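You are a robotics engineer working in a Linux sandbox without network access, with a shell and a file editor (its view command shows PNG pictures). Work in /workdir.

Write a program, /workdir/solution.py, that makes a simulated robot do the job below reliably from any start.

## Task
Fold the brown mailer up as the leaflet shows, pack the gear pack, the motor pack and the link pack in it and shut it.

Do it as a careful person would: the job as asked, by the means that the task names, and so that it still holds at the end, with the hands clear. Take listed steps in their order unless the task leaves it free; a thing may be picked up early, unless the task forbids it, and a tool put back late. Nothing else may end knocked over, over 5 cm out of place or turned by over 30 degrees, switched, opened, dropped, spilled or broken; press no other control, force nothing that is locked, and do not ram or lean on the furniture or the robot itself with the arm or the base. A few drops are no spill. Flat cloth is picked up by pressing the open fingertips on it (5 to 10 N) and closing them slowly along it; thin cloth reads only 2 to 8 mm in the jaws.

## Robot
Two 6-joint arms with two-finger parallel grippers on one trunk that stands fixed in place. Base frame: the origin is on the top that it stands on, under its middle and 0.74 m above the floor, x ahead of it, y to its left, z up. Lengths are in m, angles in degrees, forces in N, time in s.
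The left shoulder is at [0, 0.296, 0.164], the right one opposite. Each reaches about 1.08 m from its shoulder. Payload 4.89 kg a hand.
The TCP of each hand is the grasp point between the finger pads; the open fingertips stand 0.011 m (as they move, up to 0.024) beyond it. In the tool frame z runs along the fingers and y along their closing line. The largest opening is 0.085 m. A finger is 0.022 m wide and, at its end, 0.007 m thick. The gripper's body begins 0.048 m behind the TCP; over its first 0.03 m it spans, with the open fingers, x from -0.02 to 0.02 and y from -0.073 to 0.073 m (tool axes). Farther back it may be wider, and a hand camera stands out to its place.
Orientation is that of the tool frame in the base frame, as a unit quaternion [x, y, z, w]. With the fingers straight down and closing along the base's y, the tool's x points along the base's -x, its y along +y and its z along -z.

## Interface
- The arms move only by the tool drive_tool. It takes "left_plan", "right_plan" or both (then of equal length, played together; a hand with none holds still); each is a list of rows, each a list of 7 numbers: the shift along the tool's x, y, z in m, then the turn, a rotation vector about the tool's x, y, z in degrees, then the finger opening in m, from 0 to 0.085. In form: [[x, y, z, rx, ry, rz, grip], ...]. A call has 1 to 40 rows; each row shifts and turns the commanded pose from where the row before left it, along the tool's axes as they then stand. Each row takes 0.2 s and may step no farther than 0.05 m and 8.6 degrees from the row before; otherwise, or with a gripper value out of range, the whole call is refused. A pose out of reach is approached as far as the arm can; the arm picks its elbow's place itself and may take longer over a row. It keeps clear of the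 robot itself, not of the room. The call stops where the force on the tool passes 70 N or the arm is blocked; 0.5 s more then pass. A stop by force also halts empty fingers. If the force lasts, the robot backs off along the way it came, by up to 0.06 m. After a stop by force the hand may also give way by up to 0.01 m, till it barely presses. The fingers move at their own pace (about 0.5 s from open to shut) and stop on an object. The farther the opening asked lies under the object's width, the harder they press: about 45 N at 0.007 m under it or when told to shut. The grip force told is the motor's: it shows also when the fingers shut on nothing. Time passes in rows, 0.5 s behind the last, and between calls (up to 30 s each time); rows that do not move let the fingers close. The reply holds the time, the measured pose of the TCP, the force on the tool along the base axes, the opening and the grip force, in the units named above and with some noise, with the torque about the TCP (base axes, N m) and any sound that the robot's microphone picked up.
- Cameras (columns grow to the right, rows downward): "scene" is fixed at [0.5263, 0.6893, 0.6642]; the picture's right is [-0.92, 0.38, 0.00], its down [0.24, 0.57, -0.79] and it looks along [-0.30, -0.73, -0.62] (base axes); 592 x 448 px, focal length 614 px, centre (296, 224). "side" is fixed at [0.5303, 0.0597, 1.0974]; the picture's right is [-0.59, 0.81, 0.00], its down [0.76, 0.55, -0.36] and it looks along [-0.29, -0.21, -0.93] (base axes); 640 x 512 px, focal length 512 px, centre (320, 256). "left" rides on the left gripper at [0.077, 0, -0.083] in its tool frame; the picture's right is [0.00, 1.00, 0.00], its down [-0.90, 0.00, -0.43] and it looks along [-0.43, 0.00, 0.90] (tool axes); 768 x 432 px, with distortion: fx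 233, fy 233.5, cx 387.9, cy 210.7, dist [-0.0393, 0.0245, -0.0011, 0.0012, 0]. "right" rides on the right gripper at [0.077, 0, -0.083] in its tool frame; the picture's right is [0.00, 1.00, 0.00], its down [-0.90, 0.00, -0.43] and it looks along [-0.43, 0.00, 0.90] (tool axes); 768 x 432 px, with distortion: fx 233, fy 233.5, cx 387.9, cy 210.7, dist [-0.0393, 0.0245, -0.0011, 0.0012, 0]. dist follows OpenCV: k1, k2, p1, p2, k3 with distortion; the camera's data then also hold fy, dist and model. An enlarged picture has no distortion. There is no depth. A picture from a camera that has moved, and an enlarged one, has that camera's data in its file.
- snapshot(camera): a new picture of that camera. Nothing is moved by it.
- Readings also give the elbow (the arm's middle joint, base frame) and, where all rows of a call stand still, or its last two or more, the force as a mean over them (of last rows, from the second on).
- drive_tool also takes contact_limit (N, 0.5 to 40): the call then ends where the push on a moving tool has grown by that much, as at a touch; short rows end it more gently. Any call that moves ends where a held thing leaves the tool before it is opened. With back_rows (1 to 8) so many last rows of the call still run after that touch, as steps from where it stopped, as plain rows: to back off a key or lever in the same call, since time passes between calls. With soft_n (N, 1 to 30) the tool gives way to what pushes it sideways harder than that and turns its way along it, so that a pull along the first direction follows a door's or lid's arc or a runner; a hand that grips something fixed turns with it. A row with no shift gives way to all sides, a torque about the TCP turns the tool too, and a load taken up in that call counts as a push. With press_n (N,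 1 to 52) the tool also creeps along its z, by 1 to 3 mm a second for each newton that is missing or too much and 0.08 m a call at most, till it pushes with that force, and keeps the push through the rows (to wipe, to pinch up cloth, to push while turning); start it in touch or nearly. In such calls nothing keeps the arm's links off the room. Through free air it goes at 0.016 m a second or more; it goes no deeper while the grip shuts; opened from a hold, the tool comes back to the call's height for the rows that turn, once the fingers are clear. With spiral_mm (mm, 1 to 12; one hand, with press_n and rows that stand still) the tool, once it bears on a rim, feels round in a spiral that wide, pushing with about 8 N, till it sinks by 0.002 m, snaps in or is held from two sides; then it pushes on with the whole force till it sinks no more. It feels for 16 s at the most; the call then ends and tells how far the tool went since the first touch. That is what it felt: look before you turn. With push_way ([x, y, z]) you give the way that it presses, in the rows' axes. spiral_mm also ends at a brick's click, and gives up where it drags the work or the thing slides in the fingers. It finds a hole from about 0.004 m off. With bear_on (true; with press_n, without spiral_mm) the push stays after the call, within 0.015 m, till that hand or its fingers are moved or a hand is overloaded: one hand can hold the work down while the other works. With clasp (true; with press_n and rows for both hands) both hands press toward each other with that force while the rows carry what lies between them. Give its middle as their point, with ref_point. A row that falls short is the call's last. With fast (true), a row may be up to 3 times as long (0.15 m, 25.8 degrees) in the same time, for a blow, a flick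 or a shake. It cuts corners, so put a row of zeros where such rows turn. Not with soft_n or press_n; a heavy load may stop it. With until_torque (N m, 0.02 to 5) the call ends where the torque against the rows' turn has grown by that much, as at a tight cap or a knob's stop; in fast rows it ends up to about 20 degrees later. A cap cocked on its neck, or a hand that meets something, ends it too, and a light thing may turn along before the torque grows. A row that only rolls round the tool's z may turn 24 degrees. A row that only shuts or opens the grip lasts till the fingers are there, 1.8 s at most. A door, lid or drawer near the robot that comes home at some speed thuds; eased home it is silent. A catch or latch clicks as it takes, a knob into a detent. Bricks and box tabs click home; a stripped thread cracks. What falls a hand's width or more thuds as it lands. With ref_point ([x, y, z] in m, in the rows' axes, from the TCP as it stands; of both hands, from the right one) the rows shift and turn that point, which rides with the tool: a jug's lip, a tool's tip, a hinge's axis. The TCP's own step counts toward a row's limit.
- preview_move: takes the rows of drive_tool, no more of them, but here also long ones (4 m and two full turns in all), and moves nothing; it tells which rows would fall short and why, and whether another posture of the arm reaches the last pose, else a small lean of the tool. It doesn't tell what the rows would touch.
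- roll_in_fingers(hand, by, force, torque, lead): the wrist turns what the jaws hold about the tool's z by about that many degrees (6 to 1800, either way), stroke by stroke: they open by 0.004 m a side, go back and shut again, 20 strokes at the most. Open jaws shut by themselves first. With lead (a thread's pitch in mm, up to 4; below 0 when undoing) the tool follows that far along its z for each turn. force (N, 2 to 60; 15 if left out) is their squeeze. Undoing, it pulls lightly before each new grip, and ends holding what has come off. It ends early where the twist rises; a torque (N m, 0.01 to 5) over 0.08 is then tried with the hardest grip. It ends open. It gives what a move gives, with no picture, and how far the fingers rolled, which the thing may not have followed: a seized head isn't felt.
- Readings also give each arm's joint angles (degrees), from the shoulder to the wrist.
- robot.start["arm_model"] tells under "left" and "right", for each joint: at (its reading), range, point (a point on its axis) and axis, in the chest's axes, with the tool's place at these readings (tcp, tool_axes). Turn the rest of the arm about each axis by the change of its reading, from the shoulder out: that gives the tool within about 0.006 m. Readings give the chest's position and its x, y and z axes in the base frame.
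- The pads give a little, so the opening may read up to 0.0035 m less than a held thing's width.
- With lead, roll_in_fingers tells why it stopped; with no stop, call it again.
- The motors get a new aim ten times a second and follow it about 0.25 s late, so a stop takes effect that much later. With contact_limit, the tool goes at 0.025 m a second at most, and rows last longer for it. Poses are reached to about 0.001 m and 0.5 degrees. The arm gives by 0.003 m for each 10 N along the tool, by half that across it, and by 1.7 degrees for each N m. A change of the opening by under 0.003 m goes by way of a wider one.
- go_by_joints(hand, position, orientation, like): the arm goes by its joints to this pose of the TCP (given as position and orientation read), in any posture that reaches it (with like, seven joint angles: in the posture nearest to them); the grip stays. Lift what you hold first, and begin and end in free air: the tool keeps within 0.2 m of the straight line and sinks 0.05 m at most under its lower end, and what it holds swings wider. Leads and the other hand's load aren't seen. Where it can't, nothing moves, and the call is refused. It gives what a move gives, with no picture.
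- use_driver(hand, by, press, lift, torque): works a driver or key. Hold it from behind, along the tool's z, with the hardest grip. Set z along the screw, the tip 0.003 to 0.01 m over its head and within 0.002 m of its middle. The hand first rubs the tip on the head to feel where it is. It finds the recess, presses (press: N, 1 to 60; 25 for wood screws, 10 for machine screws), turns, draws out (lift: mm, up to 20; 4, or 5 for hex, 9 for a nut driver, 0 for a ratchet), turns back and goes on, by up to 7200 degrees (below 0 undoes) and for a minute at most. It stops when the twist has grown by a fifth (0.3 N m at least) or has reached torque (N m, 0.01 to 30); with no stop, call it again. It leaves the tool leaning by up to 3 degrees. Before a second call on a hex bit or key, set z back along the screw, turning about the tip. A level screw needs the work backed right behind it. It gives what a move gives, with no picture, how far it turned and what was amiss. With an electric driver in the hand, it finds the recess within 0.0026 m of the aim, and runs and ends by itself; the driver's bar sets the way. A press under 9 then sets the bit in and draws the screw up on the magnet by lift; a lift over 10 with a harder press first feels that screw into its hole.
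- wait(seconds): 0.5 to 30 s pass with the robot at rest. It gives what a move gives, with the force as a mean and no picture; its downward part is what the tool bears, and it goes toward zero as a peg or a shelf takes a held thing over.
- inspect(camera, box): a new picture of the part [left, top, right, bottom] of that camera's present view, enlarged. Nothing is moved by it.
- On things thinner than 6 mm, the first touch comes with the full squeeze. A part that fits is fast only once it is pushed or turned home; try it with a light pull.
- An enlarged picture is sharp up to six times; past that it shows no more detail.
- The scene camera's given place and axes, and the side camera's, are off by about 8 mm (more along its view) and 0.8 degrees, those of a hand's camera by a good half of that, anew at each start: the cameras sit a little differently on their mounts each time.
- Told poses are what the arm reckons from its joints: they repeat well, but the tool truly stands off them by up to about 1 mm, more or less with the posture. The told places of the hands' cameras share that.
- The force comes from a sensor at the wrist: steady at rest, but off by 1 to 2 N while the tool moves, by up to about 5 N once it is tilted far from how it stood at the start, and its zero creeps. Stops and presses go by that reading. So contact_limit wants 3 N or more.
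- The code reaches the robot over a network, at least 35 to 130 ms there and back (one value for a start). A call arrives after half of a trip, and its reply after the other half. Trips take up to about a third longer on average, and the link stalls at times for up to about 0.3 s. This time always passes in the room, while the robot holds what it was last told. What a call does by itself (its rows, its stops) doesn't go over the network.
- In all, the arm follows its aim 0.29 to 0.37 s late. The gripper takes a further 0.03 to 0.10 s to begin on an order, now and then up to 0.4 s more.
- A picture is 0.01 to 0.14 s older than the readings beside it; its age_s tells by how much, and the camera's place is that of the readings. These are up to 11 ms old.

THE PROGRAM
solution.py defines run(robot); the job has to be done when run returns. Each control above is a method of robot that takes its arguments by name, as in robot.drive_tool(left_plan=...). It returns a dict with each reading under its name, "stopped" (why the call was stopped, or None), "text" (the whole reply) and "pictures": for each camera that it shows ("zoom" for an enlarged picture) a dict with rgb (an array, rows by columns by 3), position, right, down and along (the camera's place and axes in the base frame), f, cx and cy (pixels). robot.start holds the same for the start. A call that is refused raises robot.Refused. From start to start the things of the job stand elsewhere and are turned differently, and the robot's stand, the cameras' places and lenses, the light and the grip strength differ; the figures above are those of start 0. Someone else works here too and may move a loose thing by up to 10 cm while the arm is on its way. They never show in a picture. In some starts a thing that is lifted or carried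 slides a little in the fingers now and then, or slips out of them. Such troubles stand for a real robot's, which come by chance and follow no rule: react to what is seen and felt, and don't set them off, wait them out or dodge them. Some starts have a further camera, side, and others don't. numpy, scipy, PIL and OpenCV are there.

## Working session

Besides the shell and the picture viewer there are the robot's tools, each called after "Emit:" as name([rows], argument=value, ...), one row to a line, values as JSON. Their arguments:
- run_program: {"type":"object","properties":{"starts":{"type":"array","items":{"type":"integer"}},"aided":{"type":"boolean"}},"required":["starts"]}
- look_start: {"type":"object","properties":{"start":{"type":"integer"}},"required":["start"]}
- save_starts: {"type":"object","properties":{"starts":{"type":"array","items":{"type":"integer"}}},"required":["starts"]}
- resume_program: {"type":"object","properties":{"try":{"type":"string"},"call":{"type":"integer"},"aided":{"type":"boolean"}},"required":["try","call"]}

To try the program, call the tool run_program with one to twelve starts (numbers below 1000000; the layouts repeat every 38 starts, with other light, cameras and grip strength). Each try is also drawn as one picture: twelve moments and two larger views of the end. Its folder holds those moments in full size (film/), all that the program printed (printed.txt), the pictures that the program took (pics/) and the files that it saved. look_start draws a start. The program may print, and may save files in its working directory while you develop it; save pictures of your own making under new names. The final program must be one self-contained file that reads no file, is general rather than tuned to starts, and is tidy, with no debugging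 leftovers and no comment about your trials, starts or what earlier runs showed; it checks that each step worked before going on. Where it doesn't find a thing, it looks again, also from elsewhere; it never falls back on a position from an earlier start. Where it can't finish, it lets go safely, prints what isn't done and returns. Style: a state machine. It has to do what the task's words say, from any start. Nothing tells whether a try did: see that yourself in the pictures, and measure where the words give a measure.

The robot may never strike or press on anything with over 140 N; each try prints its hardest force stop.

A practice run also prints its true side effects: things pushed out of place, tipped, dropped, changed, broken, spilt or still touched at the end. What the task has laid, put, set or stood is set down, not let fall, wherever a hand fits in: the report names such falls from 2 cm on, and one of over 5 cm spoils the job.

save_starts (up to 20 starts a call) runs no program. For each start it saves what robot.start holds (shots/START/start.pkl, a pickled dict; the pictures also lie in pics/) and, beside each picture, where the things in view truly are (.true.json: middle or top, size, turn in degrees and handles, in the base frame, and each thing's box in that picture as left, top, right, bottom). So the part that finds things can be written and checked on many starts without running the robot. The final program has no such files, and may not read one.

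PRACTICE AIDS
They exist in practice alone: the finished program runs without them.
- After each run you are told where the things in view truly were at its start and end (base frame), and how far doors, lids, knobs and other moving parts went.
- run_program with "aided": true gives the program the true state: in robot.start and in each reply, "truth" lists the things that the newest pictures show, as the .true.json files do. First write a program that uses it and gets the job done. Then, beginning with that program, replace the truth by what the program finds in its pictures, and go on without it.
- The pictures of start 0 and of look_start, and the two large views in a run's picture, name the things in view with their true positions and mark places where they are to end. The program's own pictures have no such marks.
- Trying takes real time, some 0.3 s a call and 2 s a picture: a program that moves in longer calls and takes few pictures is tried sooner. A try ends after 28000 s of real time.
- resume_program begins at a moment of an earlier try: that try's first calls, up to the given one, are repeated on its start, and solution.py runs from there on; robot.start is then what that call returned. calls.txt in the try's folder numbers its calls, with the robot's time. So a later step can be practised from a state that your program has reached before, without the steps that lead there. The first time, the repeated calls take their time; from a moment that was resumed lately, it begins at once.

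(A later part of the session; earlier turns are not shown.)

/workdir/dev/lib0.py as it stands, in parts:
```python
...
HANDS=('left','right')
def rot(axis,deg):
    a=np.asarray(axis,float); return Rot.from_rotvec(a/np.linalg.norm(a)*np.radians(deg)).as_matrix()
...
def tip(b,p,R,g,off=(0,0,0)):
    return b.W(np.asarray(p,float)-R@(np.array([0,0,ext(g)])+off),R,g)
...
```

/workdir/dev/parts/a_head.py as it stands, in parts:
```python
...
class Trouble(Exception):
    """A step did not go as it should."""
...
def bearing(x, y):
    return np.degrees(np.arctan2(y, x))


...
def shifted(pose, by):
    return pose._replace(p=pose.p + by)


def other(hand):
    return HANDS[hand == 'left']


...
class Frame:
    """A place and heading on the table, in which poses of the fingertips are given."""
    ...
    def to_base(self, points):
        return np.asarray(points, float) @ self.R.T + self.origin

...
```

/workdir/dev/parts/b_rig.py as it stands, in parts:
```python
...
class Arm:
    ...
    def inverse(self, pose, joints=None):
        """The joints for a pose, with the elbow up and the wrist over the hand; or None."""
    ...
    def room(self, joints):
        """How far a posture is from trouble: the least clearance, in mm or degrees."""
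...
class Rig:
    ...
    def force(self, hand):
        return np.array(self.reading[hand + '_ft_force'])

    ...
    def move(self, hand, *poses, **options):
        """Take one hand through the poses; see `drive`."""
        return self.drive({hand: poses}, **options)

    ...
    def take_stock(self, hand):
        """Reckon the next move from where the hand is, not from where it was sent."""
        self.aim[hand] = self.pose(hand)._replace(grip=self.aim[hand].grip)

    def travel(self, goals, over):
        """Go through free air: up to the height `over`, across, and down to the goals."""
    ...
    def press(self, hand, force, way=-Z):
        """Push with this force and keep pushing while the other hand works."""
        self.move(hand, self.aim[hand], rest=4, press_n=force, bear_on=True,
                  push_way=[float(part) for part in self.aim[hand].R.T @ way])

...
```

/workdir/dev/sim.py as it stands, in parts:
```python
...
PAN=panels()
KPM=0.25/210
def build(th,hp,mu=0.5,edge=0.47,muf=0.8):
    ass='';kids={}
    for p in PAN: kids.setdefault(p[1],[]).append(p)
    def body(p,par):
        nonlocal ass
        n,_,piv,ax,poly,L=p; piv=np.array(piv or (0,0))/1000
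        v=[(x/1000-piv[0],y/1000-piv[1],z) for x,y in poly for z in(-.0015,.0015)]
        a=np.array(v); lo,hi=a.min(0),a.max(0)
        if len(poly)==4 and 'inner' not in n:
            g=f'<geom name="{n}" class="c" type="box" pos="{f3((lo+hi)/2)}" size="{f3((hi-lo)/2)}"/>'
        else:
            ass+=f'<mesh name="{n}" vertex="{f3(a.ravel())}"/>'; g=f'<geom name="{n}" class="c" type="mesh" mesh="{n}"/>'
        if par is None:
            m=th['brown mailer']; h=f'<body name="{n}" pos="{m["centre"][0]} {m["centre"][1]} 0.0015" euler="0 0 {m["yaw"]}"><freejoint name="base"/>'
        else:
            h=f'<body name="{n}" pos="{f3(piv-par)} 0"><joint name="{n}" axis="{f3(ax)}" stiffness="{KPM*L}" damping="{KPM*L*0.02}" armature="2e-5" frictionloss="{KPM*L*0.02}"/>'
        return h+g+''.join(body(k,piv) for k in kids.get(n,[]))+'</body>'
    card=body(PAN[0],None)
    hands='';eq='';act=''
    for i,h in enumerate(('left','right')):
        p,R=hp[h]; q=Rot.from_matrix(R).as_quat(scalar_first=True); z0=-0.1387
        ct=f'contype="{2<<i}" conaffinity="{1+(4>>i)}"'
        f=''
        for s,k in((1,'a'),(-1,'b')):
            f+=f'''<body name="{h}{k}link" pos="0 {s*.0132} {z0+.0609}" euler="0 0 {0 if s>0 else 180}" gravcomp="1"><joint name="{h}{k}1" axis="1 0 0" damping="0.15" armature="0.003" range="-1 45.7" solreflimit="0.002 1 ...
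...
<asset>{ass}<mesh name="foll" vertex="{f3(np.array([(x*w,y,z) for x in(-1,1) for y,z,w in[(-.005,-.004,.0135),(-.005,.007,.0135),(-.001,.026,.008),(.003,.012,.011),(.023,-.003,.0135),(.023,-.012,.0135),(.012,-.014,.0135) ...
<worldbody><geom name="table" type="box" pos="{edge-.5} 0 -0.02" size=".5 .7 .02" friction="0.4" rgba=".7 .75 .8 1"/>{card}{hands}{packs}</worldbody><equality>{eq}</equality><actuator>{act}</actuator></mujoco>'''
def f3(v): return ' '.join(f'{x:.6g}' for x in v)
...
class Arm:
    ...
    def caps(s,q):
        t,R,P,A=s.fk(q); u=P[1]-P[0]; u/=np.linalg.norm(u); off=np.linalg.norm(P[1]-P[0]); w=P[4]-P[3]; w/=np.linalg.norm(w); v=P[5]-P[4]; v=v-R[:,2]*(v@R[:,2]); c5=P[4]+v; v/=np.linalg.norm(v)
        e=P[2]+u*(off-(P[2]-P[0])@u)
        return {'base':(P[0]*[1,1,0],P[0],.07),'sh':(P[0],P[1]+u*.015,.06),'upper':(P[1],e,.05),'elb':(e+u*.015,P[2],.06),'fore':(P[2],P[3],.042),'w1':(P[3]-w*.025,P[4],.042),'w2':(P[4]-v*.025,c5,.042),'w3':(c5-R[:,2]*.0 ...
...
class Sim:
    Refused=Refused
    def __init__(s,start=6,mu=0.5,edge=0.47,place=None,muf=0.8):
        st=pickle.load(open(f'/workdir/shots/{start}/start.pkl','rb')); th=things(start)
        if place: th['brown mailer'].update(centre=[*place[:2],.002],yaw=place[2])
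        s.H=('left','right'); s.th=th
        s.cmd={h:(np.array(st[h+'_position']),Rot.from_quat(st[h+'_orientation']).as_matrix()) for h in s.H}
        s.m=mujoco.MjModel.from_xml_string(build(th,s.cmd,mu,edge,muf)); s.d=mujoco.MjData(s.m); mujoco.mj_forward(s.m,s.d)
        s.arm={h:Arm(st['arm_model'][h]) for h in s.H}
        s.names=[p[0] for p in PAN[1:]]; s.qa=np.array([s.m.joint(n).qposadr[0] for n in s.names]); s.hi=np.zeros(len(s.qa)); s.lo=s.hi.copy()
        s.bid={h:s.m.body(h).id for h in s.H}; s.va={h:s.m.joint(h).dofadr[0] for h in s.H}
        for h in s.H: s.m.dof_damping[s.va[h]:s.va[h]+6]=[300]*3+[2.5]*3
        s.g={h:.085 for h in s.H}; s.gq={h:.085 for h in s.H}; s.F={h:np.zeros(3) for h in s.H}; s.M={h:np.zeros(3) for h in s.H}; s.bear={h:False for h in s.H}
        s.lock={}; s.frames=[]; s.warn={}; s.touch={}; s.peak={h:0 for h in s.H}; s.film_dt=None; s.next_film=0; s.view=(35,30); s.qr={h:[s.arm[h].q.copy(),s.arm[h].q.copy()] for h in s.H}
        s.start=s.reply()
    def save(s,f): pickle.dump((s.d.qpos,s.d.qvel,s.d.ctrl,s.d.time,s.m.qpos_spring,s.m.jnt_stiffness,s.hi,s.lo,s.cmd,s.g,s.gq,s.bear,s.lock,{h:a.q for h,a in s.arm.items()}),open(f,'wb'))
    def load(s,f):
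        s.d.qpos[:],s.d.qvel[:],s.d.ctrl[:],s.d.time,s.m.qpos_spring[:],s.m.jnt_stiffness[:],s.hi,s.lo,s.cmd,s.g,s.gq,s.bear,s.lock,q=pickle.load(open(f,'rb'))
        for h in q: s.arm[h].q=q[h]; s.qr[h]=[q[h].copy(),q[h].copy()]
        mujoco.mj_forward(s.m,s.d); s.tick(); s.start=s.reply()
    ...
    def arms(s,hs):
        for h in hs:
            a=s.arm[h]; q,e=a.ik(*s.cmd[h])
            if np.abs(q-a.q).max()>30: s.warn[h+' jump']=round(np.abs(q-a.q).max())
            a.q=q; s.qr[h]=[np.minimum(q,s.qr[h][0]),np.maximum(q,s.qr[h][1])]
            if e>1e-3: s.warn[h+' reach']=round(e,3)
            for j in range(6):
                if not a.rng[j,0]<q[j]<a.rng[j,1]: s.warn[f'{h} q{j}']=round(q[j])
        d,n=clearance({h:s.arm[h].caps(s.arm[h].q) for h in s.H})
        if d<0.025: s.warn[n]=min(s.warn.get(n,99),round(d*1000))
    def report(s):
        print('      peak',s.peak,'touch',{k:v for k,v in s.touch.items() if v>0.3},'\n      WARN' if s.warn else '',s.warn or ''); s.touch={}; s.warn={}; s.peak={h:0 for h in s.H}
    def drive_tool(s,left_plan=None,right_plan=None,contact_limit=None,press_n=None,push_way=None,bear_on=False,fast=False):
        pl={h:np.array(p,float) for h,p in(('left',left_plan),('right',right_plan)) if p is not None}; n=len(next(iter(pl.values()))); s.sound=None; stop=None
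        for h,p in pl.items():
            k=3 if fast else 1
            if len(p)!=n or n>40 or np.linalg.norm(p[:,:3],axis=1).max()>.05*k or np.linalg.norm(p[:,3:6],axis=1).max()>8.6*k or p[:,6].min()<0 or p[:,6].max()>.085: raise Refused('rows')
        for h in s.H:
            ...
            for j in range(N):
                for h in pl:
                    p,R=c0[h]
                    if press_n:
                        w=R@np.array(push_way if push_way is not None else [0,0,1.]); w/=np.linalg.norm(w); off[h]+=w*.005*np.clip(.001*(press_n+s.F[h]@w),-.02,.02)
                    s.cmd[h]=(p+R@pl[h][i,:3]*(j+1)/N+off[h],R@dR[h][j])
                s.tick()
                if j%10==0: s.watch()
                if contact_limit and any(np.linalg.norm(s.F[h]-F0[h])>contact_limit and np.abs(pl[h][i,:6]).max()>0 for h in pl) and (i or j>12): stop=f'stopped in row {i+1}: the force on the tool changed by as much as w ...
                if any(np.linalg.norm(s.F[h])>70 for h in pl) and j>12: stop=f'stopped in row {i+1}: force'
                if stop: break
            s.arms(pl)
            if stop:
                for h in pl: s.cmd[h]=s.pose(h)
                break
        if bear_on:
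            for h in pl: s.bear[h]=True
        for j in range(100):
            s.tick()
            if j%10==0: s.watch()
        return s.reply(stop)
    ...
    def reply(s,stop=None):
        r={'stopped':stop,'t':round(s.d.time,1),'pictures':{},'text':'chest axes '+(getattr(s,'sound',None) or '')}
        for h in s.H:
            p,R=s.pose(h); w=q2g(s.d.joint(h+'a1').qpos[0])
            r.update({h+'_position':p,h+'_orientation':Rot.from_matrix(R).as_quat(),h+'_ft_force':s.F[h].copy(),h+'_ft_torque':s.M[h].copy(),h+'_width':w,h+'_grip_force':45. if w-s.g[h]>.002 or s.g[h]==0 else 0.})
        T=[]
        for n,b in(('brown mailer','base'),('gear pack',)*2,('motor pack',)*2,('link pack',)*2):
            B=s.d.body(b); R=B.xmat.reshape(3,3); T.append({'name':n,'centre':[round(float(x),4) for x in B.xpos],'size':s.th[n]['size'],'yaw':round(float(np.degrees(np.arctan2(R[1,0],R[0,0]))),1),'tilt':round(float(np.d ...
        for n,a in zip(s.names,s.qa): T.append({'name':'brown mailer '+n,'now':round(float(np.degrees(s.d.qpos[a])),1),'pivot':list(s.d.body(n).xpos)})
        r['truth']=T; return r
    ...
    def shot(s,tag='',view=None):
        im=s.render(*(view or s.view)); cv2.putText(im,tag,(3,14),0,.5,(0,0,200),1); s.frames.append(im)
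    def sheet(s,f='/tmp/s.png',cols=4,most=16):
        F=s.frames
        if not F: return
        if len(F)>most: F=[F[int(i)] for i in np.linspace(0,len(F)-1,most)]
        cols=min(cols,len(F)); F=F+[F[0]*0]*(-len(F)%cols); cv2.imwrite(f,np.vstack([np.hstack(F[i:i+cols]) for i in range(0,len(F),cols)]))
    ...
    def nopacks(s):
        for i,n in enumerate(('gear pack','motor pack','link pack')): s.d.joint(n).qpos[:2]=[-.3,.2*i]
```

```bash
cd /workdir/dev && cat > parts/d_fold.py <<'EOF'
# ---------------------------------------------------------------- folding

class Folder:
    """The strokes that fold the mailer. `box` is where the mailer was last seen."""

    def __init__(self, rig):
        self.rig, self.box = rig, None

    def hand(self, side):
        """The hand that is nearer to this side of the mailer."""
        return HANDS[int(side * self.box.R[1, 0] < 0)]

    def hold_down(self, hand, pose, force=30, over=150):
        self.rig.travel({hand: shifted(pose, 30 * Z)}, over)
        self.rig.move(hand, shifted(pose, 2 * Z))
        self.rig.press(hand, force)
        if self.rig.force(hand)[2] < force / 2 or abs(self.rig.pose(hand).p[2] - pose.p[2]) > 6:
            raise Trouble('the holding hand does not bear on the card')

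    def let_go(self, hand, height=150):
        self.rig.take_stock(hand)
        aim = self.rig.aim[hand]
        self.rig.move(hand, shifted(aim, max(height - aim.p[2], 10) * Z), speed=200)

    def catch_edge(self, hand, edge, inward, radius, angle):
        """Find the rim of a flat panel with the side of a fingertip and rub it up."""
        rig, box = self.rig, self.box

        def at(point):
            return box.pose(point, inward, edge=inward)

        rig.move(hand, at(edge - 7 * inward + 5 * Z))
        if rig.move(hand, at(edge - 7 * inward - 1.5 * Z), speed=8, contact_limit=4):
            level = box.tip(rig.pose(hand))[2] - 0.5
        else:
            level = 0.3
        if not rig.move(hand, at(edge + 6 * inward + level * Z), speed=8, contact_limit=7):
            raise Trouble('the fingertip met no rim')
        touch = box.tip(rig.pose(hand), edge=inward)
        rig.move(hand, at(touch + 1.5 * inward), speed=10)
        rig.move(hand, *[at(touch + (1.5 + a / 30 + radius * (1 - cos(a))) * inward + radius * sin(a) * Z)
                         for a in np.linspace(0, angle, 12)], speed=35, flow=True)

    def wall_point(self, end, x, angle, radius=58):
        """A point on the outside of the front or back wall when that is folded so far."""
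        return vec(x, end * (HALF_WIDTH + radius * cos(angle) + 1.5 * sin(angle)),
                   1.5 + radius * sin(angle) - 1.5 * cos(angle))

    def crease_wall(self, hand, end, at, start, goal):
        """Push a wall over until the fingertip shows the goal angle, then let it come back."""
        rig = self.rig
        sent = goal + 10
        rig.move(hand, *map(at, np.linspace(start, sent, 16)), speed=60, flow=True)
        for _ in range(3):
            _, y, z = self.box.tip(rig.pose(hand), edge=-end * Y)
            reached = bearing(end * y - HALF_WIDTH, z - 1.5) % 360 + 1.5
            if reached > goal - 1 or np.linalg.norm(rig.force(hand)) > 45:
                break
            sent += min(1.3 * (goal - reached), 8)
            rig.move(hand, at(sent), speed=30)
        rig.move(hand, *map(at, np.linspace(sent, 72, 12)), speed=80, flow=True)

    def raise_front(self, side, goal=165):
        rig, box, hand = self.rig, self.box, self.hand(side)
        self.hold_down(other(hand), box.pose((-side * 60, 66, 3), -side * X, 85, (-side * 6, 0), edge=-side * X), 40)
        edge = vec(side * 45, -HALF_WIDTH - DEPTH, 0)
        rig.travel({hand: box.pose(edge + (0, -20, 40), Y)}, 120)
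        self.catch_edge(hand, edge, Y, DEPTH, 52)

        def at(angle):
            point = self.wall_point(-1, edge[0], angle)
            if angle < 90:
                point[1:] = self.wall_point(-1, 0, angle, DEPTH)[1], 58
            return box.pose(point, Y, edge=Y)

        self.crease_wall(hand, -1, at, 60, goal)
        self.let_go(hand)

    def raise_back(self, side, goal=169):
        rig, box, hand = self.rig, self.box, self.hand(side)

        def under(y, z, lean=60):
            return box.pose((side * 35, y, z), side * X, 0, (0, lean), edge=-Y)

        def at(angle):
            return under(*self.wall_point(1, 0, angle)[1:], np.interp(angle, (40, 100), (60, 38)))

        rig.travel({hand: under(365, 40)}, 130)
        rig.move(hand, under(365, -105), under(295, -105), speed=200)
        rig.move(hand, under(300, 0), under(285, 55), under(200, 55), under(150, 38), at(35), flow=True)
        self.crease_wall(hand, 1, at, 35, goal)
        rig.move(hand, under(130, 45, 60), under(260, 60, 60), speed=150)

    def hold_floor(self, side):
        """Hold the floor down between the walls, out of the way of work on the other side."""
        self.hold_down(self.hand(side), self.box.pose((side * 66, 0, 3), side * X, 30, (side * 5, 0), edge=side * X))

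    def fold_ear(self, side, end, start=-50, goal=168):
        rig, box, hand = self.rig, self.box, self.hand(side)

        def at(angle):
            ear, face = vec(side * cos(angle), -end * sin(angle), 0), vec(side * sin(angle), end * cos(angle), 0)
            lean = (side * np.interp(angle, (-50, 0, 100, 168), (25, 40, 38, 20)),
                    end * np.interp(angle, (-50, 20, 90, 168), (25, 15, 0, -22)))
            pose = box.pose(vec(side * 105, end * HALF_WIDTH, 17) + 46 * ear, -Y, 0, lean)
            face = box.R @ face
            return shifted(pose, face * (1.5 + np.abs(face @ pose.R) @ (11, 7, 0)))

        first = at(start)
        rig.travel({hand: shifted(first, -100 * first.R[:, 2])}, 130)
        rig.move(hand, first, speed=150)
        rig.move(hand, *map(at, np.linspace(start, goal, 24)), speed=70, flow=True)
        rig.move(hand, *map(at, np.linspace(goal, 55, 12)), speed=100, flow=True)


EOF
cat > parts/c_model.py <<'EOF'
# ---------------------------------------------------------------- the mailer

HALF_LENGTH, HALF_WIDTH, DEPTH = 108.3, 66.5, 73.0
LID_LENGTH = 129.0


EOF
cat > loc.py <<'EOF'
"""local harness"""
import sys,glob; sys.path.insert(0,'/workdir/dev')
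import sim as S
from sim import Sim,things
for _f in sorted(glob.glob('/workdir/dev/parts/[a-h]_*.py')): exec(compile(open(_f).read(),_f,'exec'),globals())
exec(open('/workdir/dev/aid.py').read(),globals())
EOF
cat > aid.py <<'EOF'
np.set_printoptions(precision=1,suppress=True,linewidth=220)
class Spy:
    """dev wrapper: keeps truth, logs every call"""
    def __init__(s,robot,log=True):
        s.r=robot; s.start=robot.start; s.Refused=robot.Refused; s.T={}; s.log=log; s.n=0; s.shown={}; s.note(robot.start); s.after=None
    def note(s,r):
        for t in r.get('truth') or []: s.T[t['name'].replace('brown mailer ','')]=t
        return r
    def frame(s,n='brown mailer'):
        m=s.T[n]; return Frame(m['centre'][0]*1000,m['centre'][1]*1000,m['yaw'])
    def state(s):
        out=[]
        for n,t in s.T.items():
            if 'now' in t:
                if abs(t['now']-s.shown.get(n,0))>0.7: s.shown[n]=t['now']; out.append(''.join(w[0] for w in n.split()).upper()+f"={t['now']:.0f}")
            elif 'tilt' in t and n.endswith(('mailer','pack')):
                k=(*[round(c*1000) for c in t['centre']],round(t['yaw']),t['tilt'])
                if k!=s.shown.get(n): s.shown[n]=k; out.append(n[:5]+str(k).replace(' ',''))
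        return ' '.join(out)
    def drive_tool(s,**k):
        r=s.note(s.r.drive_tool(**k)); s.n+=1
        if s.log:
            import sys
            f=sys._getframe(1)
            while f.f_code.co_name in('_send','drive','move','travel','press'): f=f.f_back
            B=s.frame() if 'brown mailer' in s.T else Frame(0,0,0); txt=''
            for h in HANDS:
                if h+'_plan' in k:
                    P=Pose(np.array(r[h+'_position'])*1000,Rotation.from_quat(r[h+'_orientation']).as_matrix(),r[h+'_width']*1000)
                    txt+=f" {h[0].upper()}({','.join('%.1f'%v for v in B.tip(P))}) F({','.join('%.0f'%v for v in np.array(r[h+'_ft_force'])@B.R)}) w{P.grip:.0f}"
            st=r['stopped'] or ''; st='TOUCH' if 'as much as' in st else st[:90]
            snd=' '.join(l for l in r['text'].split('\n') if re.search('click|thud|sound|hear|crack',l))[-100:]
            print(f"{s.n} {r['t']:.0f}s {f.f_code.co_name}{txt} {st} {snd} | {s.state()}")
        if s.after: s.after()
        return r
    def __getattr__(s,n):
        def f(**k):
            s.n+=1; return s.note(getattr(s.r,n)(**k))
        return f
def quiet(): print(' '*2600)
EOF
python3 - <<'EOF'
import re
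s=open('/workdir/dev/sim.py').read()
s=s.replace('friction="0.4" rgba=".7','friction="0.6" rgba=".7').replace("def build(th,hp,mu=0.5,edge=0.47,muf=0.8)","def build(th,hp,mu=0.6,edge=0.47,muf=0.7)").replace("start=6,mu=0.5,edge=0.47,place=None,muf=0.8","start=6,mu=0.6,edge=0.47,place=None,muf=0.7")
s=s.replace("s.arm={h:Arm(st['arm_model'][h]) for h in s.H}","s.arm={h:Arm(st['arm_model'][h]) for h in s.H}; s.model=st['arm_model']")
s=s.replace("r={'stopped':stop,","r={'arm_model':s.model,'chest position':[0,0,.1642],'stopped':stop,")
s=s.replace("r.update({h+'_position':p,","r.update({h+'_joint angles':np.insert(s.arm[h].q,2,0),h+'_position':p,")
s=s.replace("""        if d<0.025: s.warn[n]=min(s.warn.get(n,99),round(d*1000))
""","""        if d<0.025: s.warn[n]=min(s.warn.get(n,99),round(d*1000))
        pts=np.array([s.d.body(p[0]).xpos+s.d.body(p[0]).xmat.reshape(3,3)@[(x-p[2][0])/1000,(y-p[2][1])/1000,0] for p in PAN if 'lid' in p[0] or 'tuck' in p[0] for x,y in p[4]+[np.mean(p[4],0)]])
        for h in hs:
            for n,(a,b,r) in s.arm[h].caps(s.arm[h].q).items():
                if n in('fore','w1','w2','w3'):
                    t=np.clip((pts-a)@(b-a)/((b-a)@(b-a)),0,1); d=np.linalg.norm(pts-a-t[:,None]*(b-a),axis=1).min()-r
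                    if d<.01: s.warn[f'{h} {n}-lid']=min(s.warn.get(f'{h} {n}-lid',99),round(d*1000))
""")
s=s.replace("""        print('      peak',s.peak,'touch',{k:v for k,v in s.touch.items() if v>0.3},'\\n      WARN' if s.warn else '',s.warn or '');""","""        t=', '.join(f'{k} {v}' for k,v in s.touch.items() if v>0.3)
        if t or s.warn: print('        pk',*s.peak.values(),t,'  WARN' if s.warn else '',s.warn or '')
       """)
s=s.replace("            s.arms(pl)\n","            s.arms(pl); s.rows=getattr(s,'rows',0)+1\n")
open('/workdir/dev/sim.py','w').write(s)
EOF
cat > /tmp/t3.py <<'EOF'
import sys; sys.path.insert(0,'/workdir/dev')
from loc import *
s=Sim(6); s.nopacks(); spy=Spy(s); rig=Rig(spy); F=Folder(rig); F.box=spy.frame()
spy.after=lambda:(s.report(),s.shot(str(spy.n),(80,15)))
rig.travel({'left':F.box.pose((120,-160,150),Y)},150)
F.raise_front(1)
s.sheet()
EOF
time python3 /tmp/t3.py
```

```text
1 1s <module> L(120.0,-160.0,150.0) F(0,0,-0) w0   | brown(340,-75,2,85,0) gear (-300,0,8,-88,0) motor(-300,200,8,-72,0) link (-300,400,8,161,0)
2 4s hold_down R(-49.1,66.0,34.2) F(0,0,-0) w85   | 
3 4s hold_down R(-49.1,66.0,6.2) F(0,0,-0) w85   | 
4 6s hold_down R(-49.3,66.0,3.5) F(2,0,37) w86   | 
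        pk 0 36.8 right padb|base 9.3, right pada|back wall 9.2  
5 7s raise_front L(45.1,-159.5,40.0) F(-0,0,-0) w0   | 
        pk 18.8 36.6 right padb|base 9.2, right pada|back wall 9.2  
6 8s catch_edge L(45.1,-157.5,5.0) F(0,-0,-0) w0   | 
        pk 5.2 36.4 right padb|base 9.2, right pada|back wall 9.2  
7 10s catch_edge L(45.1,-157.5,-1.5) F(0,-0,-0) w0   | 
        pk 0.4 36.4 right padb|base 9.2, right pada|back wall 9.2  
8 11s catch_edge L(45.1,-150.5,-0.5) F(0,-0,-0) w0 TOUCH  | 
        pk 5.9 36.4 right padb|base 9.2, right pada|back wall 9.2, left pada|front wall 0.8, left padb|front wall 0.8  
9 12s catch_edge L(45.2,-150.5,-0.4) F(1,-8,0) w0   | 
        pk 8.8 36.4 right padb|base 9.2, left pada|front wall 1.3, left padb|front wall 1.4, right pada|back wall 9.2  
10 14s catch_edge L(44.6,-120.6,57.3) F(0,-3,1) w0   | brown(339,-75,2,85,0) FW=55
        pk 14.8 36.4 right padb|base 9.2, left pada|front wall 3.5, left padb|front wall 4.2, right pada|back wall 9.1  
11 17s crease_wall L(44.8,-20.9,13.4) F(-0,-1,18) w0   | brown(339,-75,1,85,0) FW=169 LFE=-90 RFE=-90
        pk 18.9 36.4 right padb|base 9.4, left pada|front wall 5.6, left padb|front wall 5.7, right pada|back wall 9.2  
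12 19s crease_wall L(44.3,-103.0,62.9) F(0,0,-0) w0   | brown(339,-75,2,85,0) FW=89 LFE=-45 RFE=-45
        pk 12.0 36.4 right padb|base 9.2, left pada|front wall 5.6, left padb|front wall 5.7, right pada|back wall 9.2  
13 20s let_go L(44.3,-103.0,126.1) F(0,-0,0) w0   | 
        pk 9.3 36.4 right padb|base 9.1, right pada|back wall 9.2  
real	0m6.536s
user	0m5.813s
sys	0m0.259s
```

```bash
cd /workdir/dev && python3 - <<'EOF'
s=open('parts/d_fold.py').read()
s=s.replace('''    def raise_back(self''','''    @staticmethod
    def wall_grip(box, side, grip=0):
        return box.pose((side * 78, -HALF_WIDTH, 48), side * X, grip, (side * 8, 0))

    def slide(self, side, route):
        """Take the mailer by its front wall and slide it through these frames."""
        rig, hand = self.rig, self.hand(side)
        ready = self.wall_grip(self.box, side, 36)
        rig.travel({hand: shifted(ready, 45 * Z)}, 120)
        rig.move(hand, ready)
        rig.move(hand, ready._replace(grip=0), rest=1)
        if not 0.8 < rig.pose(hand).grip < 6:
            raise Trouble('the fingers did not close on the front wall')
        rig.move(hand, *[self.wall_grip(frame, side) for frame in route], speed=120, flow=True)
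        self.box = route[-1]
        return hand

    def hold_front(self, side):
        """Hold the floor down just behind the front wall, clear of the back wall's sweep."""
        self.hold_down(self.hand(side), self.box.pose((side * 48, -39, 3), -Y, 60), 35)

    def raise_back(self''')
open('parts/d_fold.py','w').write(s)
EOF
cat > /tmp/t3.py <<'EOF'
import sys; sys.path.insert(0,'/workdir/dev')
from loc import *
s=Sim(6,edge=.43); s.nopacks(); spy=Spy(s,False); rig=Rig(spy); F=Folder(rig); F.box=spy.frame()
rig.travel({'left':F.box.pose((120,-160,150),Y)},150)
F.raise_front(1); s.report()
spy.log=True;spy.after=lambda:(s.report(),s.shot(str(spy.n),(80,15)))
F.let_go('right',120)
W=Frame(0,0,0)
rig.travel({'left':W.pose((330,330,200),-X)},200)
F.box=b=spy.frame(); c0=b.to_base((0,57,0)); c1=vec(310+57,0,0)
route=[]
for k in np.linspace(0,1,30):
    yaw=b.yaw+(-90-b.yaw)*k; c=c0+(c1-c0)*min(1,4*k); o=c-rot(Z,yaw)@(0,57,0); route.append(Frame(o[0],o[1],yaw))
h=F.slide(-1,route)
print(F.hand(1))
s.sheet()
EOF
time python3 /tmp/t3.py
```

```text
        pk 22.7 36.8 right padb|base 9.5, right pada|back wall 9.2, left pada|front wall 5.6, left padb|front wall 5.8  
14 21s let_go R(-49.4,65.2,109.3) F(-0,0,0) w85   | brown(339,-75,2,85,0) gear (-300,0,8,-88,0) motor(-300,200,8,-72,0) link (-300,400,8,161,0) FW=89 LFE=-45 RFE=-45
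        pk 0 10.4 right padb|base 3.5, right pada|back wall 3.7  
15 23s <module> L(402.7,42.0,200.0) F(-0,-0,0) w0   | 
16 24s slide R(-78.0,-66.5,93.0) F(0,-0,-0) w36   | 
17 26s slide R(-78.0,-66.5,48.0) F(0,0,-0) w36   | 
18 26s slide R(-77.8,-66.4,46.6) F(0,-0,-0) w2   | 
        pk 0 0.1 right padb|front wall 11.2, right pada|front wall 11.2  
19 31s slide R(-78.0,-66.5,47.9) F(-0,0,-0) w2   | brown(310,0,3,-90,0) FW=90 BW=-2 L=-5 LOW=-1 ROW=-1
        pk 0 9.7 right pada|front wall 13.0, right padb|front wall 13.2  
right
real	0m8.444s
user	0m7.946s
sys	0m0.245s
```

```bash
cd /workdir/dev && sed -i 's/        rig, hand = self.rig, self.hand(side)$/        rig, hand = self.rig, HANDS[int(side * route[-1].R[1, 0] < 0)]/' parts/d_fold.py && cat > /tmp/t3.py <<'EOF'
import sys; sys.path.insert(0,'/workdir/dev')
from loc import *
s=Sim(6,edge=.43); s.nopacks(); spy=Spy(s,False); rig=Rig(spy); F=Folder(rig); F.box=spy.frame()
rig.travel({'left':F.box.pose((120,-160,150),Y)},150)
F.raise_front(1); s.report()
spy.log=True;spy.after=lambda:(s.report(),)
F.let_go('right',120)
W=Frame(0,0,0)
rig.travel({'left':W.pose((330,330,200),-X)},200)
F.box=b=spy.frame(); c0=b.to_base((0,57,0)); c1=vec(310+57,0,0)
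route=[]
for k in np.linspace(0,1,30):
    yaw=b.yaw+(270-b.yaw)*k; c=c0+(c1-c0)*min(1,4*k); o=c-rot(Z,yaw)@(0,57,0); route.append(Frame(o[0],o[1],yaw))
h=F.slide(1,route)
F.hold_front(-1)
rig.move(h,rig.aim[h]._replace(grip=30)); F.let_go(h)
s.save('/tmp/st1.pkl')
s.film_dt=.7; s.view=(80,10)
F.raise_back(1)
s.save('/tmp/st2.pkl')
s.sheet()
EOF
time python3 /tmp/t3.py
```

```text
        pk 22.7 36.8 right padb|base 9.5, right pada|back wall 9.2, left pada|front wall 5.6, left padb|front wall 5.8  
14 21s let_go R(-49.4,65.2,109.3) F(-0,0,0) w85   | brown(339,-75,2,85,0) gear (-300,0,8,-88,0) motor(-300,200,8,-72,0) link (-300,400,8,161,0) FW=89 LFE=-45 RFE=-45
        pk 0 10.4 right padb|base 3.5, right pada|back wall 3.7  
15 23s <module> L(402.7,42.0,200.0) F(-0,-0,0) w0   | 
16 27s slide R(78.0,-66.5,93.0) F(-0,-0,-0) w36   | 
17 28s slide R(78.0,-66.5,48.0) F(-0,-0,-0) w36   | 
18 29s slide R(77.8,-66.5,46.6) F(0,-0,-0) w2   | 
        pk 0 0.2 right pada|front wall 11.2, right padb|front wall 11.1  
19 34s slide R(78.1,-66.5,47.9) F(0,0,-0) w2   | brown(310,0,3,-90,0) FW=90 BW=-2 L=-5 LOW=-1 ROW=-1
        pk 0 11.0 right pada|front wall 12.8, right padb|front wall 12.7  
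20 36s hold_down L(-48.1,-39.7,33.0) F(0,-0,-0) w60   | 
        pk 26.6 0.3 right pada|front wall 12.3, right padb|front wall 12.2  
21 37s hold_down L(-48.2,-39.6,5.0) F(-0,-0,-0) w60   | 
        pk 4.1 0.3 right pada|front wall 12.2, right padb|front wall 12.0  
22 38s hold_down L(-48.2,-39.6,3.4) F(-0,-0,33) w61   | brown(310,0,2,-90,0) BW=0 LOW=0 ROW=0
        pk 32.9 5.2 right pada|front wall 12.1, right padb|front wall 11.9, left padb|base 4.4, left pada|base 4.3  
23 39s <module> R(78.0,-66.6,48.5) F(-0,-0,0) w30   | brown(310,0,1,-90,0) FW=89
        pk 32.7 3.1 left pada|base 4.3, left padb|base 4.4, right pada|front wall 12.0, right padb|front wall 11.8  
24 40s let_go R(78.0,-66.6,126.8) F(0,0,0) w30   | 
        pk 32.6 11.7 left pada|base 4.3, left padb|base 4.3  Traceback (most recent call last):
  File "/tmp/t3.py", line 19, in <module>
    F.raise_back(1)
    ~~~~~~~~~~~~^^^
  File "/workdir/dev/parts/d_fold.py", line 109, in raise_back
    rig.travel({hand: under(365, 40)}, 130)
    ~~~~~~~~~~^^^^^^^^^^^^^^^^^^^^^^^^^^^^^
  File "/workdir/dev/parts/b_rig.py", line 155, in travel
    raise Trouble(f'a pose is out of the {hand} arm\'s reach')
loc.Trouble: a pose is out of the right arm's reach

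real	0m9.146s
user	0m8.936s
sys	0m0.088s
```

View /tmp/s.png

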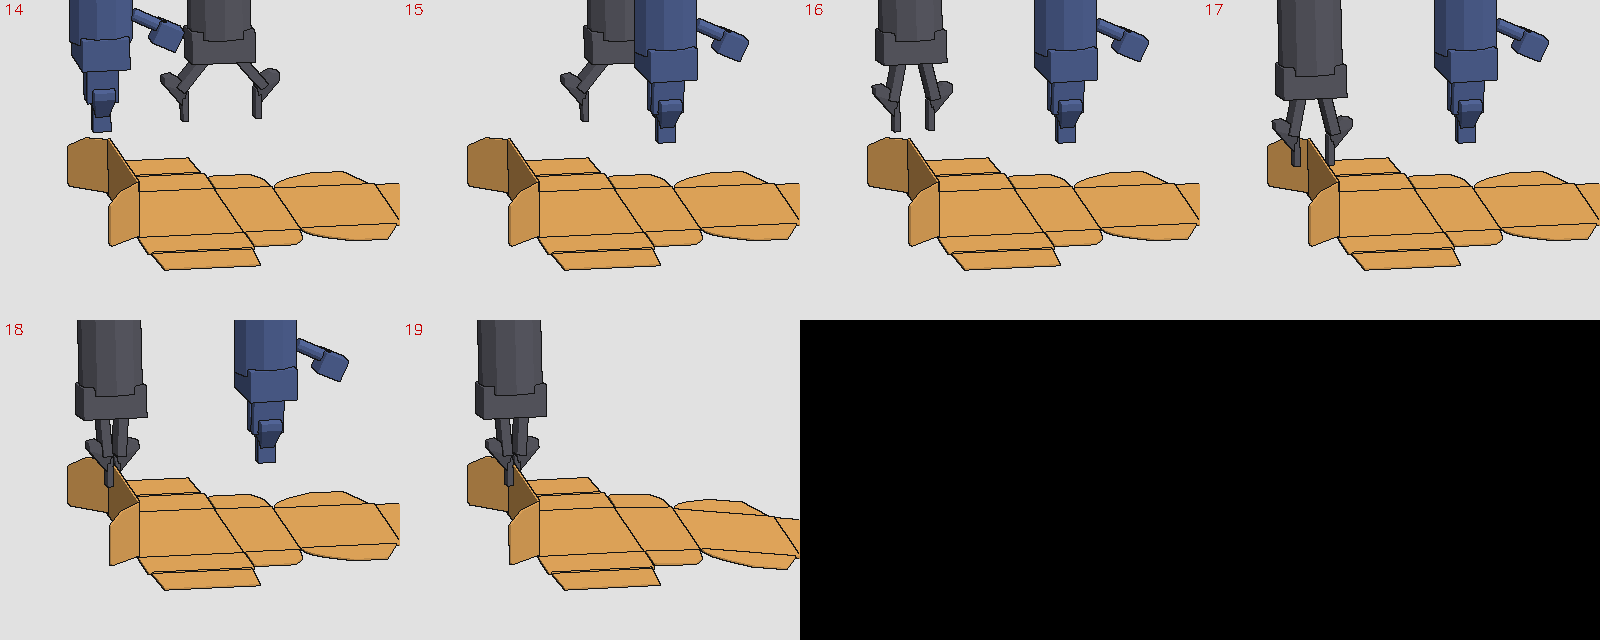

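```bash
cd /workdir/dev && cat > /tmp/t4.py <<'EOF'
import sys; sys.path.insert(0,'/workdir/dev')
from loc import *
s=Sim(6,edge=.43); rig=Rig(s); A=rig.arms['right']; box=Frame(310,0,-90)
def P(x,y,z,tilt,az,roll):
    d=vec(sin(az),cos(az),0); side=vec(cos(az),-sin(az),0)
    p=box.pose((x,y,z),side,0,tilt*d[:2]); R=p.R@rot(Z,roll); return p._replace(R=R)
for roll in (0,90,180,270):
  print('roll',roll,box.R.T@P(0,0,0,60,0,roll).R[:,0])
  for w in [(70,290,-100,50,90),(70,290,-100,55,60),(70,300,-100,55,45),(70,300,-100,55,30),(40,270,80,60,30),(40,270,80,60,15),(35,200,55,60,0),(35,200,55,60,15),(35,130,40,60,0),(35,10,12,38,0)]:
    q=A.inverse(P(*w,roll)); print('  ',w,q,round(A.room(q)))
EOF
python3 /tmp/t4.py
```

```text
roll 0 [1. 0. 0.]
   (70, 290, -100, 50, 90) [  1.3  49.3 112.7 163.6  40.    2. ] 26
   (70, 290, -100, 55, 60) [  2.4  52.6  90.7 109.8  43.4 -42.4] 11
   (70, 300, -100, 55, 45) [  5.   57.9  75.5  90.9  51.1 -55.7] 11
   (70, 300, -100, 55, 30) [  8.1  63.3  62.2  77.2  59.6 -65.7] 11
   (40, 270, 80, 60, 30) [ 10.1  50.7  60.4  58.1  56.1 -67.1] 68
   (40, 270, 80, 60, 15) [ 13.8  58.2  45.4  46.9  65.3 -74.6] 71
   (35, 200, 55, 60, 0) [ 19.6  55.2  54.7  51.4  73.1 -79.9] 74
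   (35, 200, 55, 60, 15) [ 15.5  49.8  65.4  59.1  63.9 -73.6] 71
   (35, 130, 40, 60, 0) [ 21.5  47.8  71.6  61.2  71.5 -78.8] 73
   (35, 10, 12, 38, 0) [ 28.7  26.2 106.9  98.6  72.8 -66.6] 74
roll 90 [ 0.  -0.5  0.9]
   (70, 290, -100, 50, 90) [  1.3  49.3 112.7 163.6  40.   92. ] 26
   (70, 290, -100, 55, 60) [  2.4  52.6  90.7 109.8  43.4  47.6] 11
   (70, 300, -100, 55, 45) [ 5.  57.9 75.5 90.9 51.1 34.3] 11
   (70, 300, -100, 55, 30) [ 8.1 63.3 62.2 77.2 59.6 24.2] 11
   (40, 270, 80, 60, 30) [10.1 50.7 60.4 58.1 56.1 22.9] 68
   (40, 270, 80, 60, 15) [13.8 58.2 45.4 46.9 65.3 15.4] 71
   (35, 200, 55, 60, 0) [19.6 55.2 54.7 51.4 73.1 10.1] 74
   (35, 200, 55, 60, 15) [15.5 49.8 65.4 59.1 63.9 16.4] 71
   (35, 130, 40, 60, 0) [21.5 47.7 71.6 61.2 71.5 11.2] 73
   (35, 10, 12, 38, 0) [ 28.7  26.2 106.9  98.6  72.8  23.4] 74
roll 180 [-1. -0.  0.]
   (70, 290, -100, 50, 90) [   1.3   49.3  112.7  163.6   40.  -178. ] 14
   (70, 290, -100, 55, 60) [  2.4  52.6  90.7 109.8  43.4 137.6] 11
   (70, 300, -100, 55, 45) [  5.   57.9  75.5  90.9  51.1 124.3] 11
   (70, 300, -100, 55, 30) [  8.1  63.3  62.2  77.2  59.6 114.2] 11
   (40, 270, 80, 60, 30) [ 10.1  50.7  60.4  58.1  56.1 112.9] 68
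   (40, 270, 80, 60, 15) [ 13.8  58.2  45.4  46.9  65.3 105.4] 71
   (35, 200, 55, 60, 0) [ 19.6  55.2  54.7  51.4  73.1 100.1] 74
   (35, 200, 55, 60, 15) [ 15.5  49.8  65.4  59.1  63.9 106.4] 71
   (35, 130, 40, 60, 0) [ 21.5  47.7  71.6  61.2  71.5 101.2] 73
   (35, 10, 12, 38, 0) [ 28.7  26.2 106.9  98.6  72.8 113.4] 74
roll 270 [-0.   0.5 -0.9]
   (70, 290, -100, 50, 90) [  1.3  49.3 112.7 163.6  40.  -88. ] 26
   (70, 290, -100, 55, 60) [   2.4   52.6   90.7  109.8   43.4 -132.3] 11
   (70, 300, -100, 55, 45) [   5.    57.9   75.5   90.9   51.1 -145.7] 11
   (70, 300, -100, 55, 30) [   8.1   63.3   62.2   77.2   59.6 -155.7] 11
   (40, 270, 80, 60, 30) [  10.1   50.7   60.4   58.1   56.1 -157.1] 56
   (40, 270, 80, 60, 15) [  13.8   58.2   45.4   46.9   65.3 -164.6] 41
   (35, 200, 55, 60, 0) [  19.6   55.2   54.7   51.4   73.1 -169.9] 30
   (35, 200, 55, 60, 15) [  15.5   49.8   65.4   59.1   63.9 -163.6] 43
   (35, 130, 40, 60, 0) [  21.5   47.7   71.6   61.2   71.5 -168.8] 32
   (35, 10, 12, 38, 0) [  28.7   26.2  106.9   98.6   72.8 -156.6] 57
```

```bash
cd /workdir/dev && python3 - <<'EOF'
s=open('parts/d_fold.py').read()
s=s.replace('''        def under(y, z, lean=60):
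            return box.pose((side * 35, y, z), side * X, 0, (0, lean), edge=-Y)
''','''        def under(y, z, tilt=60, x=35, swing=0):
            return box.pose((side * x, y, z), (side * cos(swing), -sin(swing), 0), 0,
                            tilt * vec(side * sin(swing), cos(swing)), edge=-Y)
''')
s=s.replace('''        rig.travel({hand: under(365, 40)}, 130)
        rig.move(hand, under(365, -105), under(295, -105), speed=200)
        rig.move(hand, under(300, 0), under(285, 55), under(200, 55), under(150, 38), at(35), flow=True)
''','''        rig.travel({hand: under(310, 40, 55, 115, 55)}, 130)
        rig.move(hand, under(310, -90, 55, 115, 55), under(290, -90, 55, 62, 55), speed=200)
        rig.move(hand, under(285, 0, 58, 58, 40), under(260, 65, 60, 40, 15), under(200, 55), under(150, 38), at(35),
                 speed=120, flow=True)
''')
open('parts/d_fold.py','w').write(s)
EOF
cat >> loc.py <<'EOF'
def resume(f,log=True,start=6,edge=.43,**k):
    s=Sim(start,edge=edge,**k); s.load(f); spy=Spy(s,log); rig=Rig(spy); F=Folder(rig); F.box=spy.frame()
    for h in HANDS: rig.aim[h]=rig.aim[h]._replace(grip=s.g[h]*1000)
    if log: spy.after=s.report
    return s,spy,rig,F
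EOF
cat > /tmp/t5.py <<'EOF'
import sys; sys.path.insert(0,'/workdir/dev')
from loc import *
s,spy,rig,F=resume('/tmp/st1.pkl')
s.film_dt=.9; s.next_film=s.d.time+4; s.view=(80,10)
try: F.raise_back(1)
finally: s.sheet()
s.save('/tmp/st2.pkl')
EOF
time python3 /tmp/t5.py
```

```text
1 42s raise_back R(112.0,321.3,34.3) F(-0,-0,-0) w0   | brown(310,0,1,-90,0) gear (-300,0,8,-88,0) motor(-300,200,8,-72,0) link (-300,400,8,161,0) FW=89 L=-5 LFE=-45 RFE=-45
        pk 32.6 30.6 left pada|base 4.3, left padb|base 4.3  
2 44s raise_back R(58.9,301.3,-95.7) F(-0,-0,-0) w0   | 
        pk 32.6 19.6 left pada|base 4.3, left padb|base 4.3   WARN {'right w2-table': 15}
3 47s raise_back R(35.0,119.2,27.4) F(0,2,-1) w0   | BW=35 L=31 TF=-31
        pk 32.7 15.4 left pada|base 4.5, left padb|base 4.6, right folla|tuck flap 1.9, right palm|tuck flap 28.0, right pada|lid 10.2, right pada|back wall 2.0  
4 50s crease_wall R(34.8,17.9,9.2) F(-0,2,34) w0   | BW=177 L=-92 LBE=-90 RBE=-90
        pk 32.6 44.0 left pada|base 5.5, left padb|base 5.6, right pada|back wall 6.8, left body|tuck flap 0.4, left body|lid 1.5, right padb|back wall 25.2  
5 52s crease_wall R(34.6,94.9,59.7) F(0,0,-0) w0   | BW=93 L=-39 TF=-30 LBE=-45 RBE=-45
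        pk 32.6 32.4 left pada|base 5.2, left padb|base 5.2, right padb|back wall 17.7, left body|lid 2.1, right pada|back wall 3.4, right folla|lid 1.4  Traceback (most recent call last):
  File "/tmp/t5.py", line 5, in <module>
    try: F.raise_back(1)
         ~~~~~~~~~~~~^^^
  File "/workdir/dev/parts/d_fold.py", line 114, in raise_back
    self.crease_wall(hand, 1, at, 35, goal)
    ~~~~~~~~~~~~~~~~^^^^^^^^^^^^^^^^^^^^^^^
  File "/workdir/dev/parts/d_fold.py", line 61, in crease_wall
    rig.move(hand, *map(at, np.linspace(sent, 72, 12)), speed=80, flow=True)
    ~~~~~~~~^^^^^^^^^^^^^^^^^^^^^^^^^^^^^^^^^^^^^^^^^^^^^^^^^^^^^^^^^^^^^^^^
  File "/workdir/dev/parts/b_rig.py", line 109, in move
    return self.drive({hand: poses}, **options)
           ~~~~~~~~~~^^^^^^^^^^^^^^^^^^^^^^^^^^
  File "/workdir/dev/parts/b_rig.py", line 141, in drive
    raise Trouble(f'the {hand} hand fell short of its aim')
loc.Trouble: the right hand fell short of its aim

real	0m4.425s
user	0m3.611s
sys	0m0.288s
```

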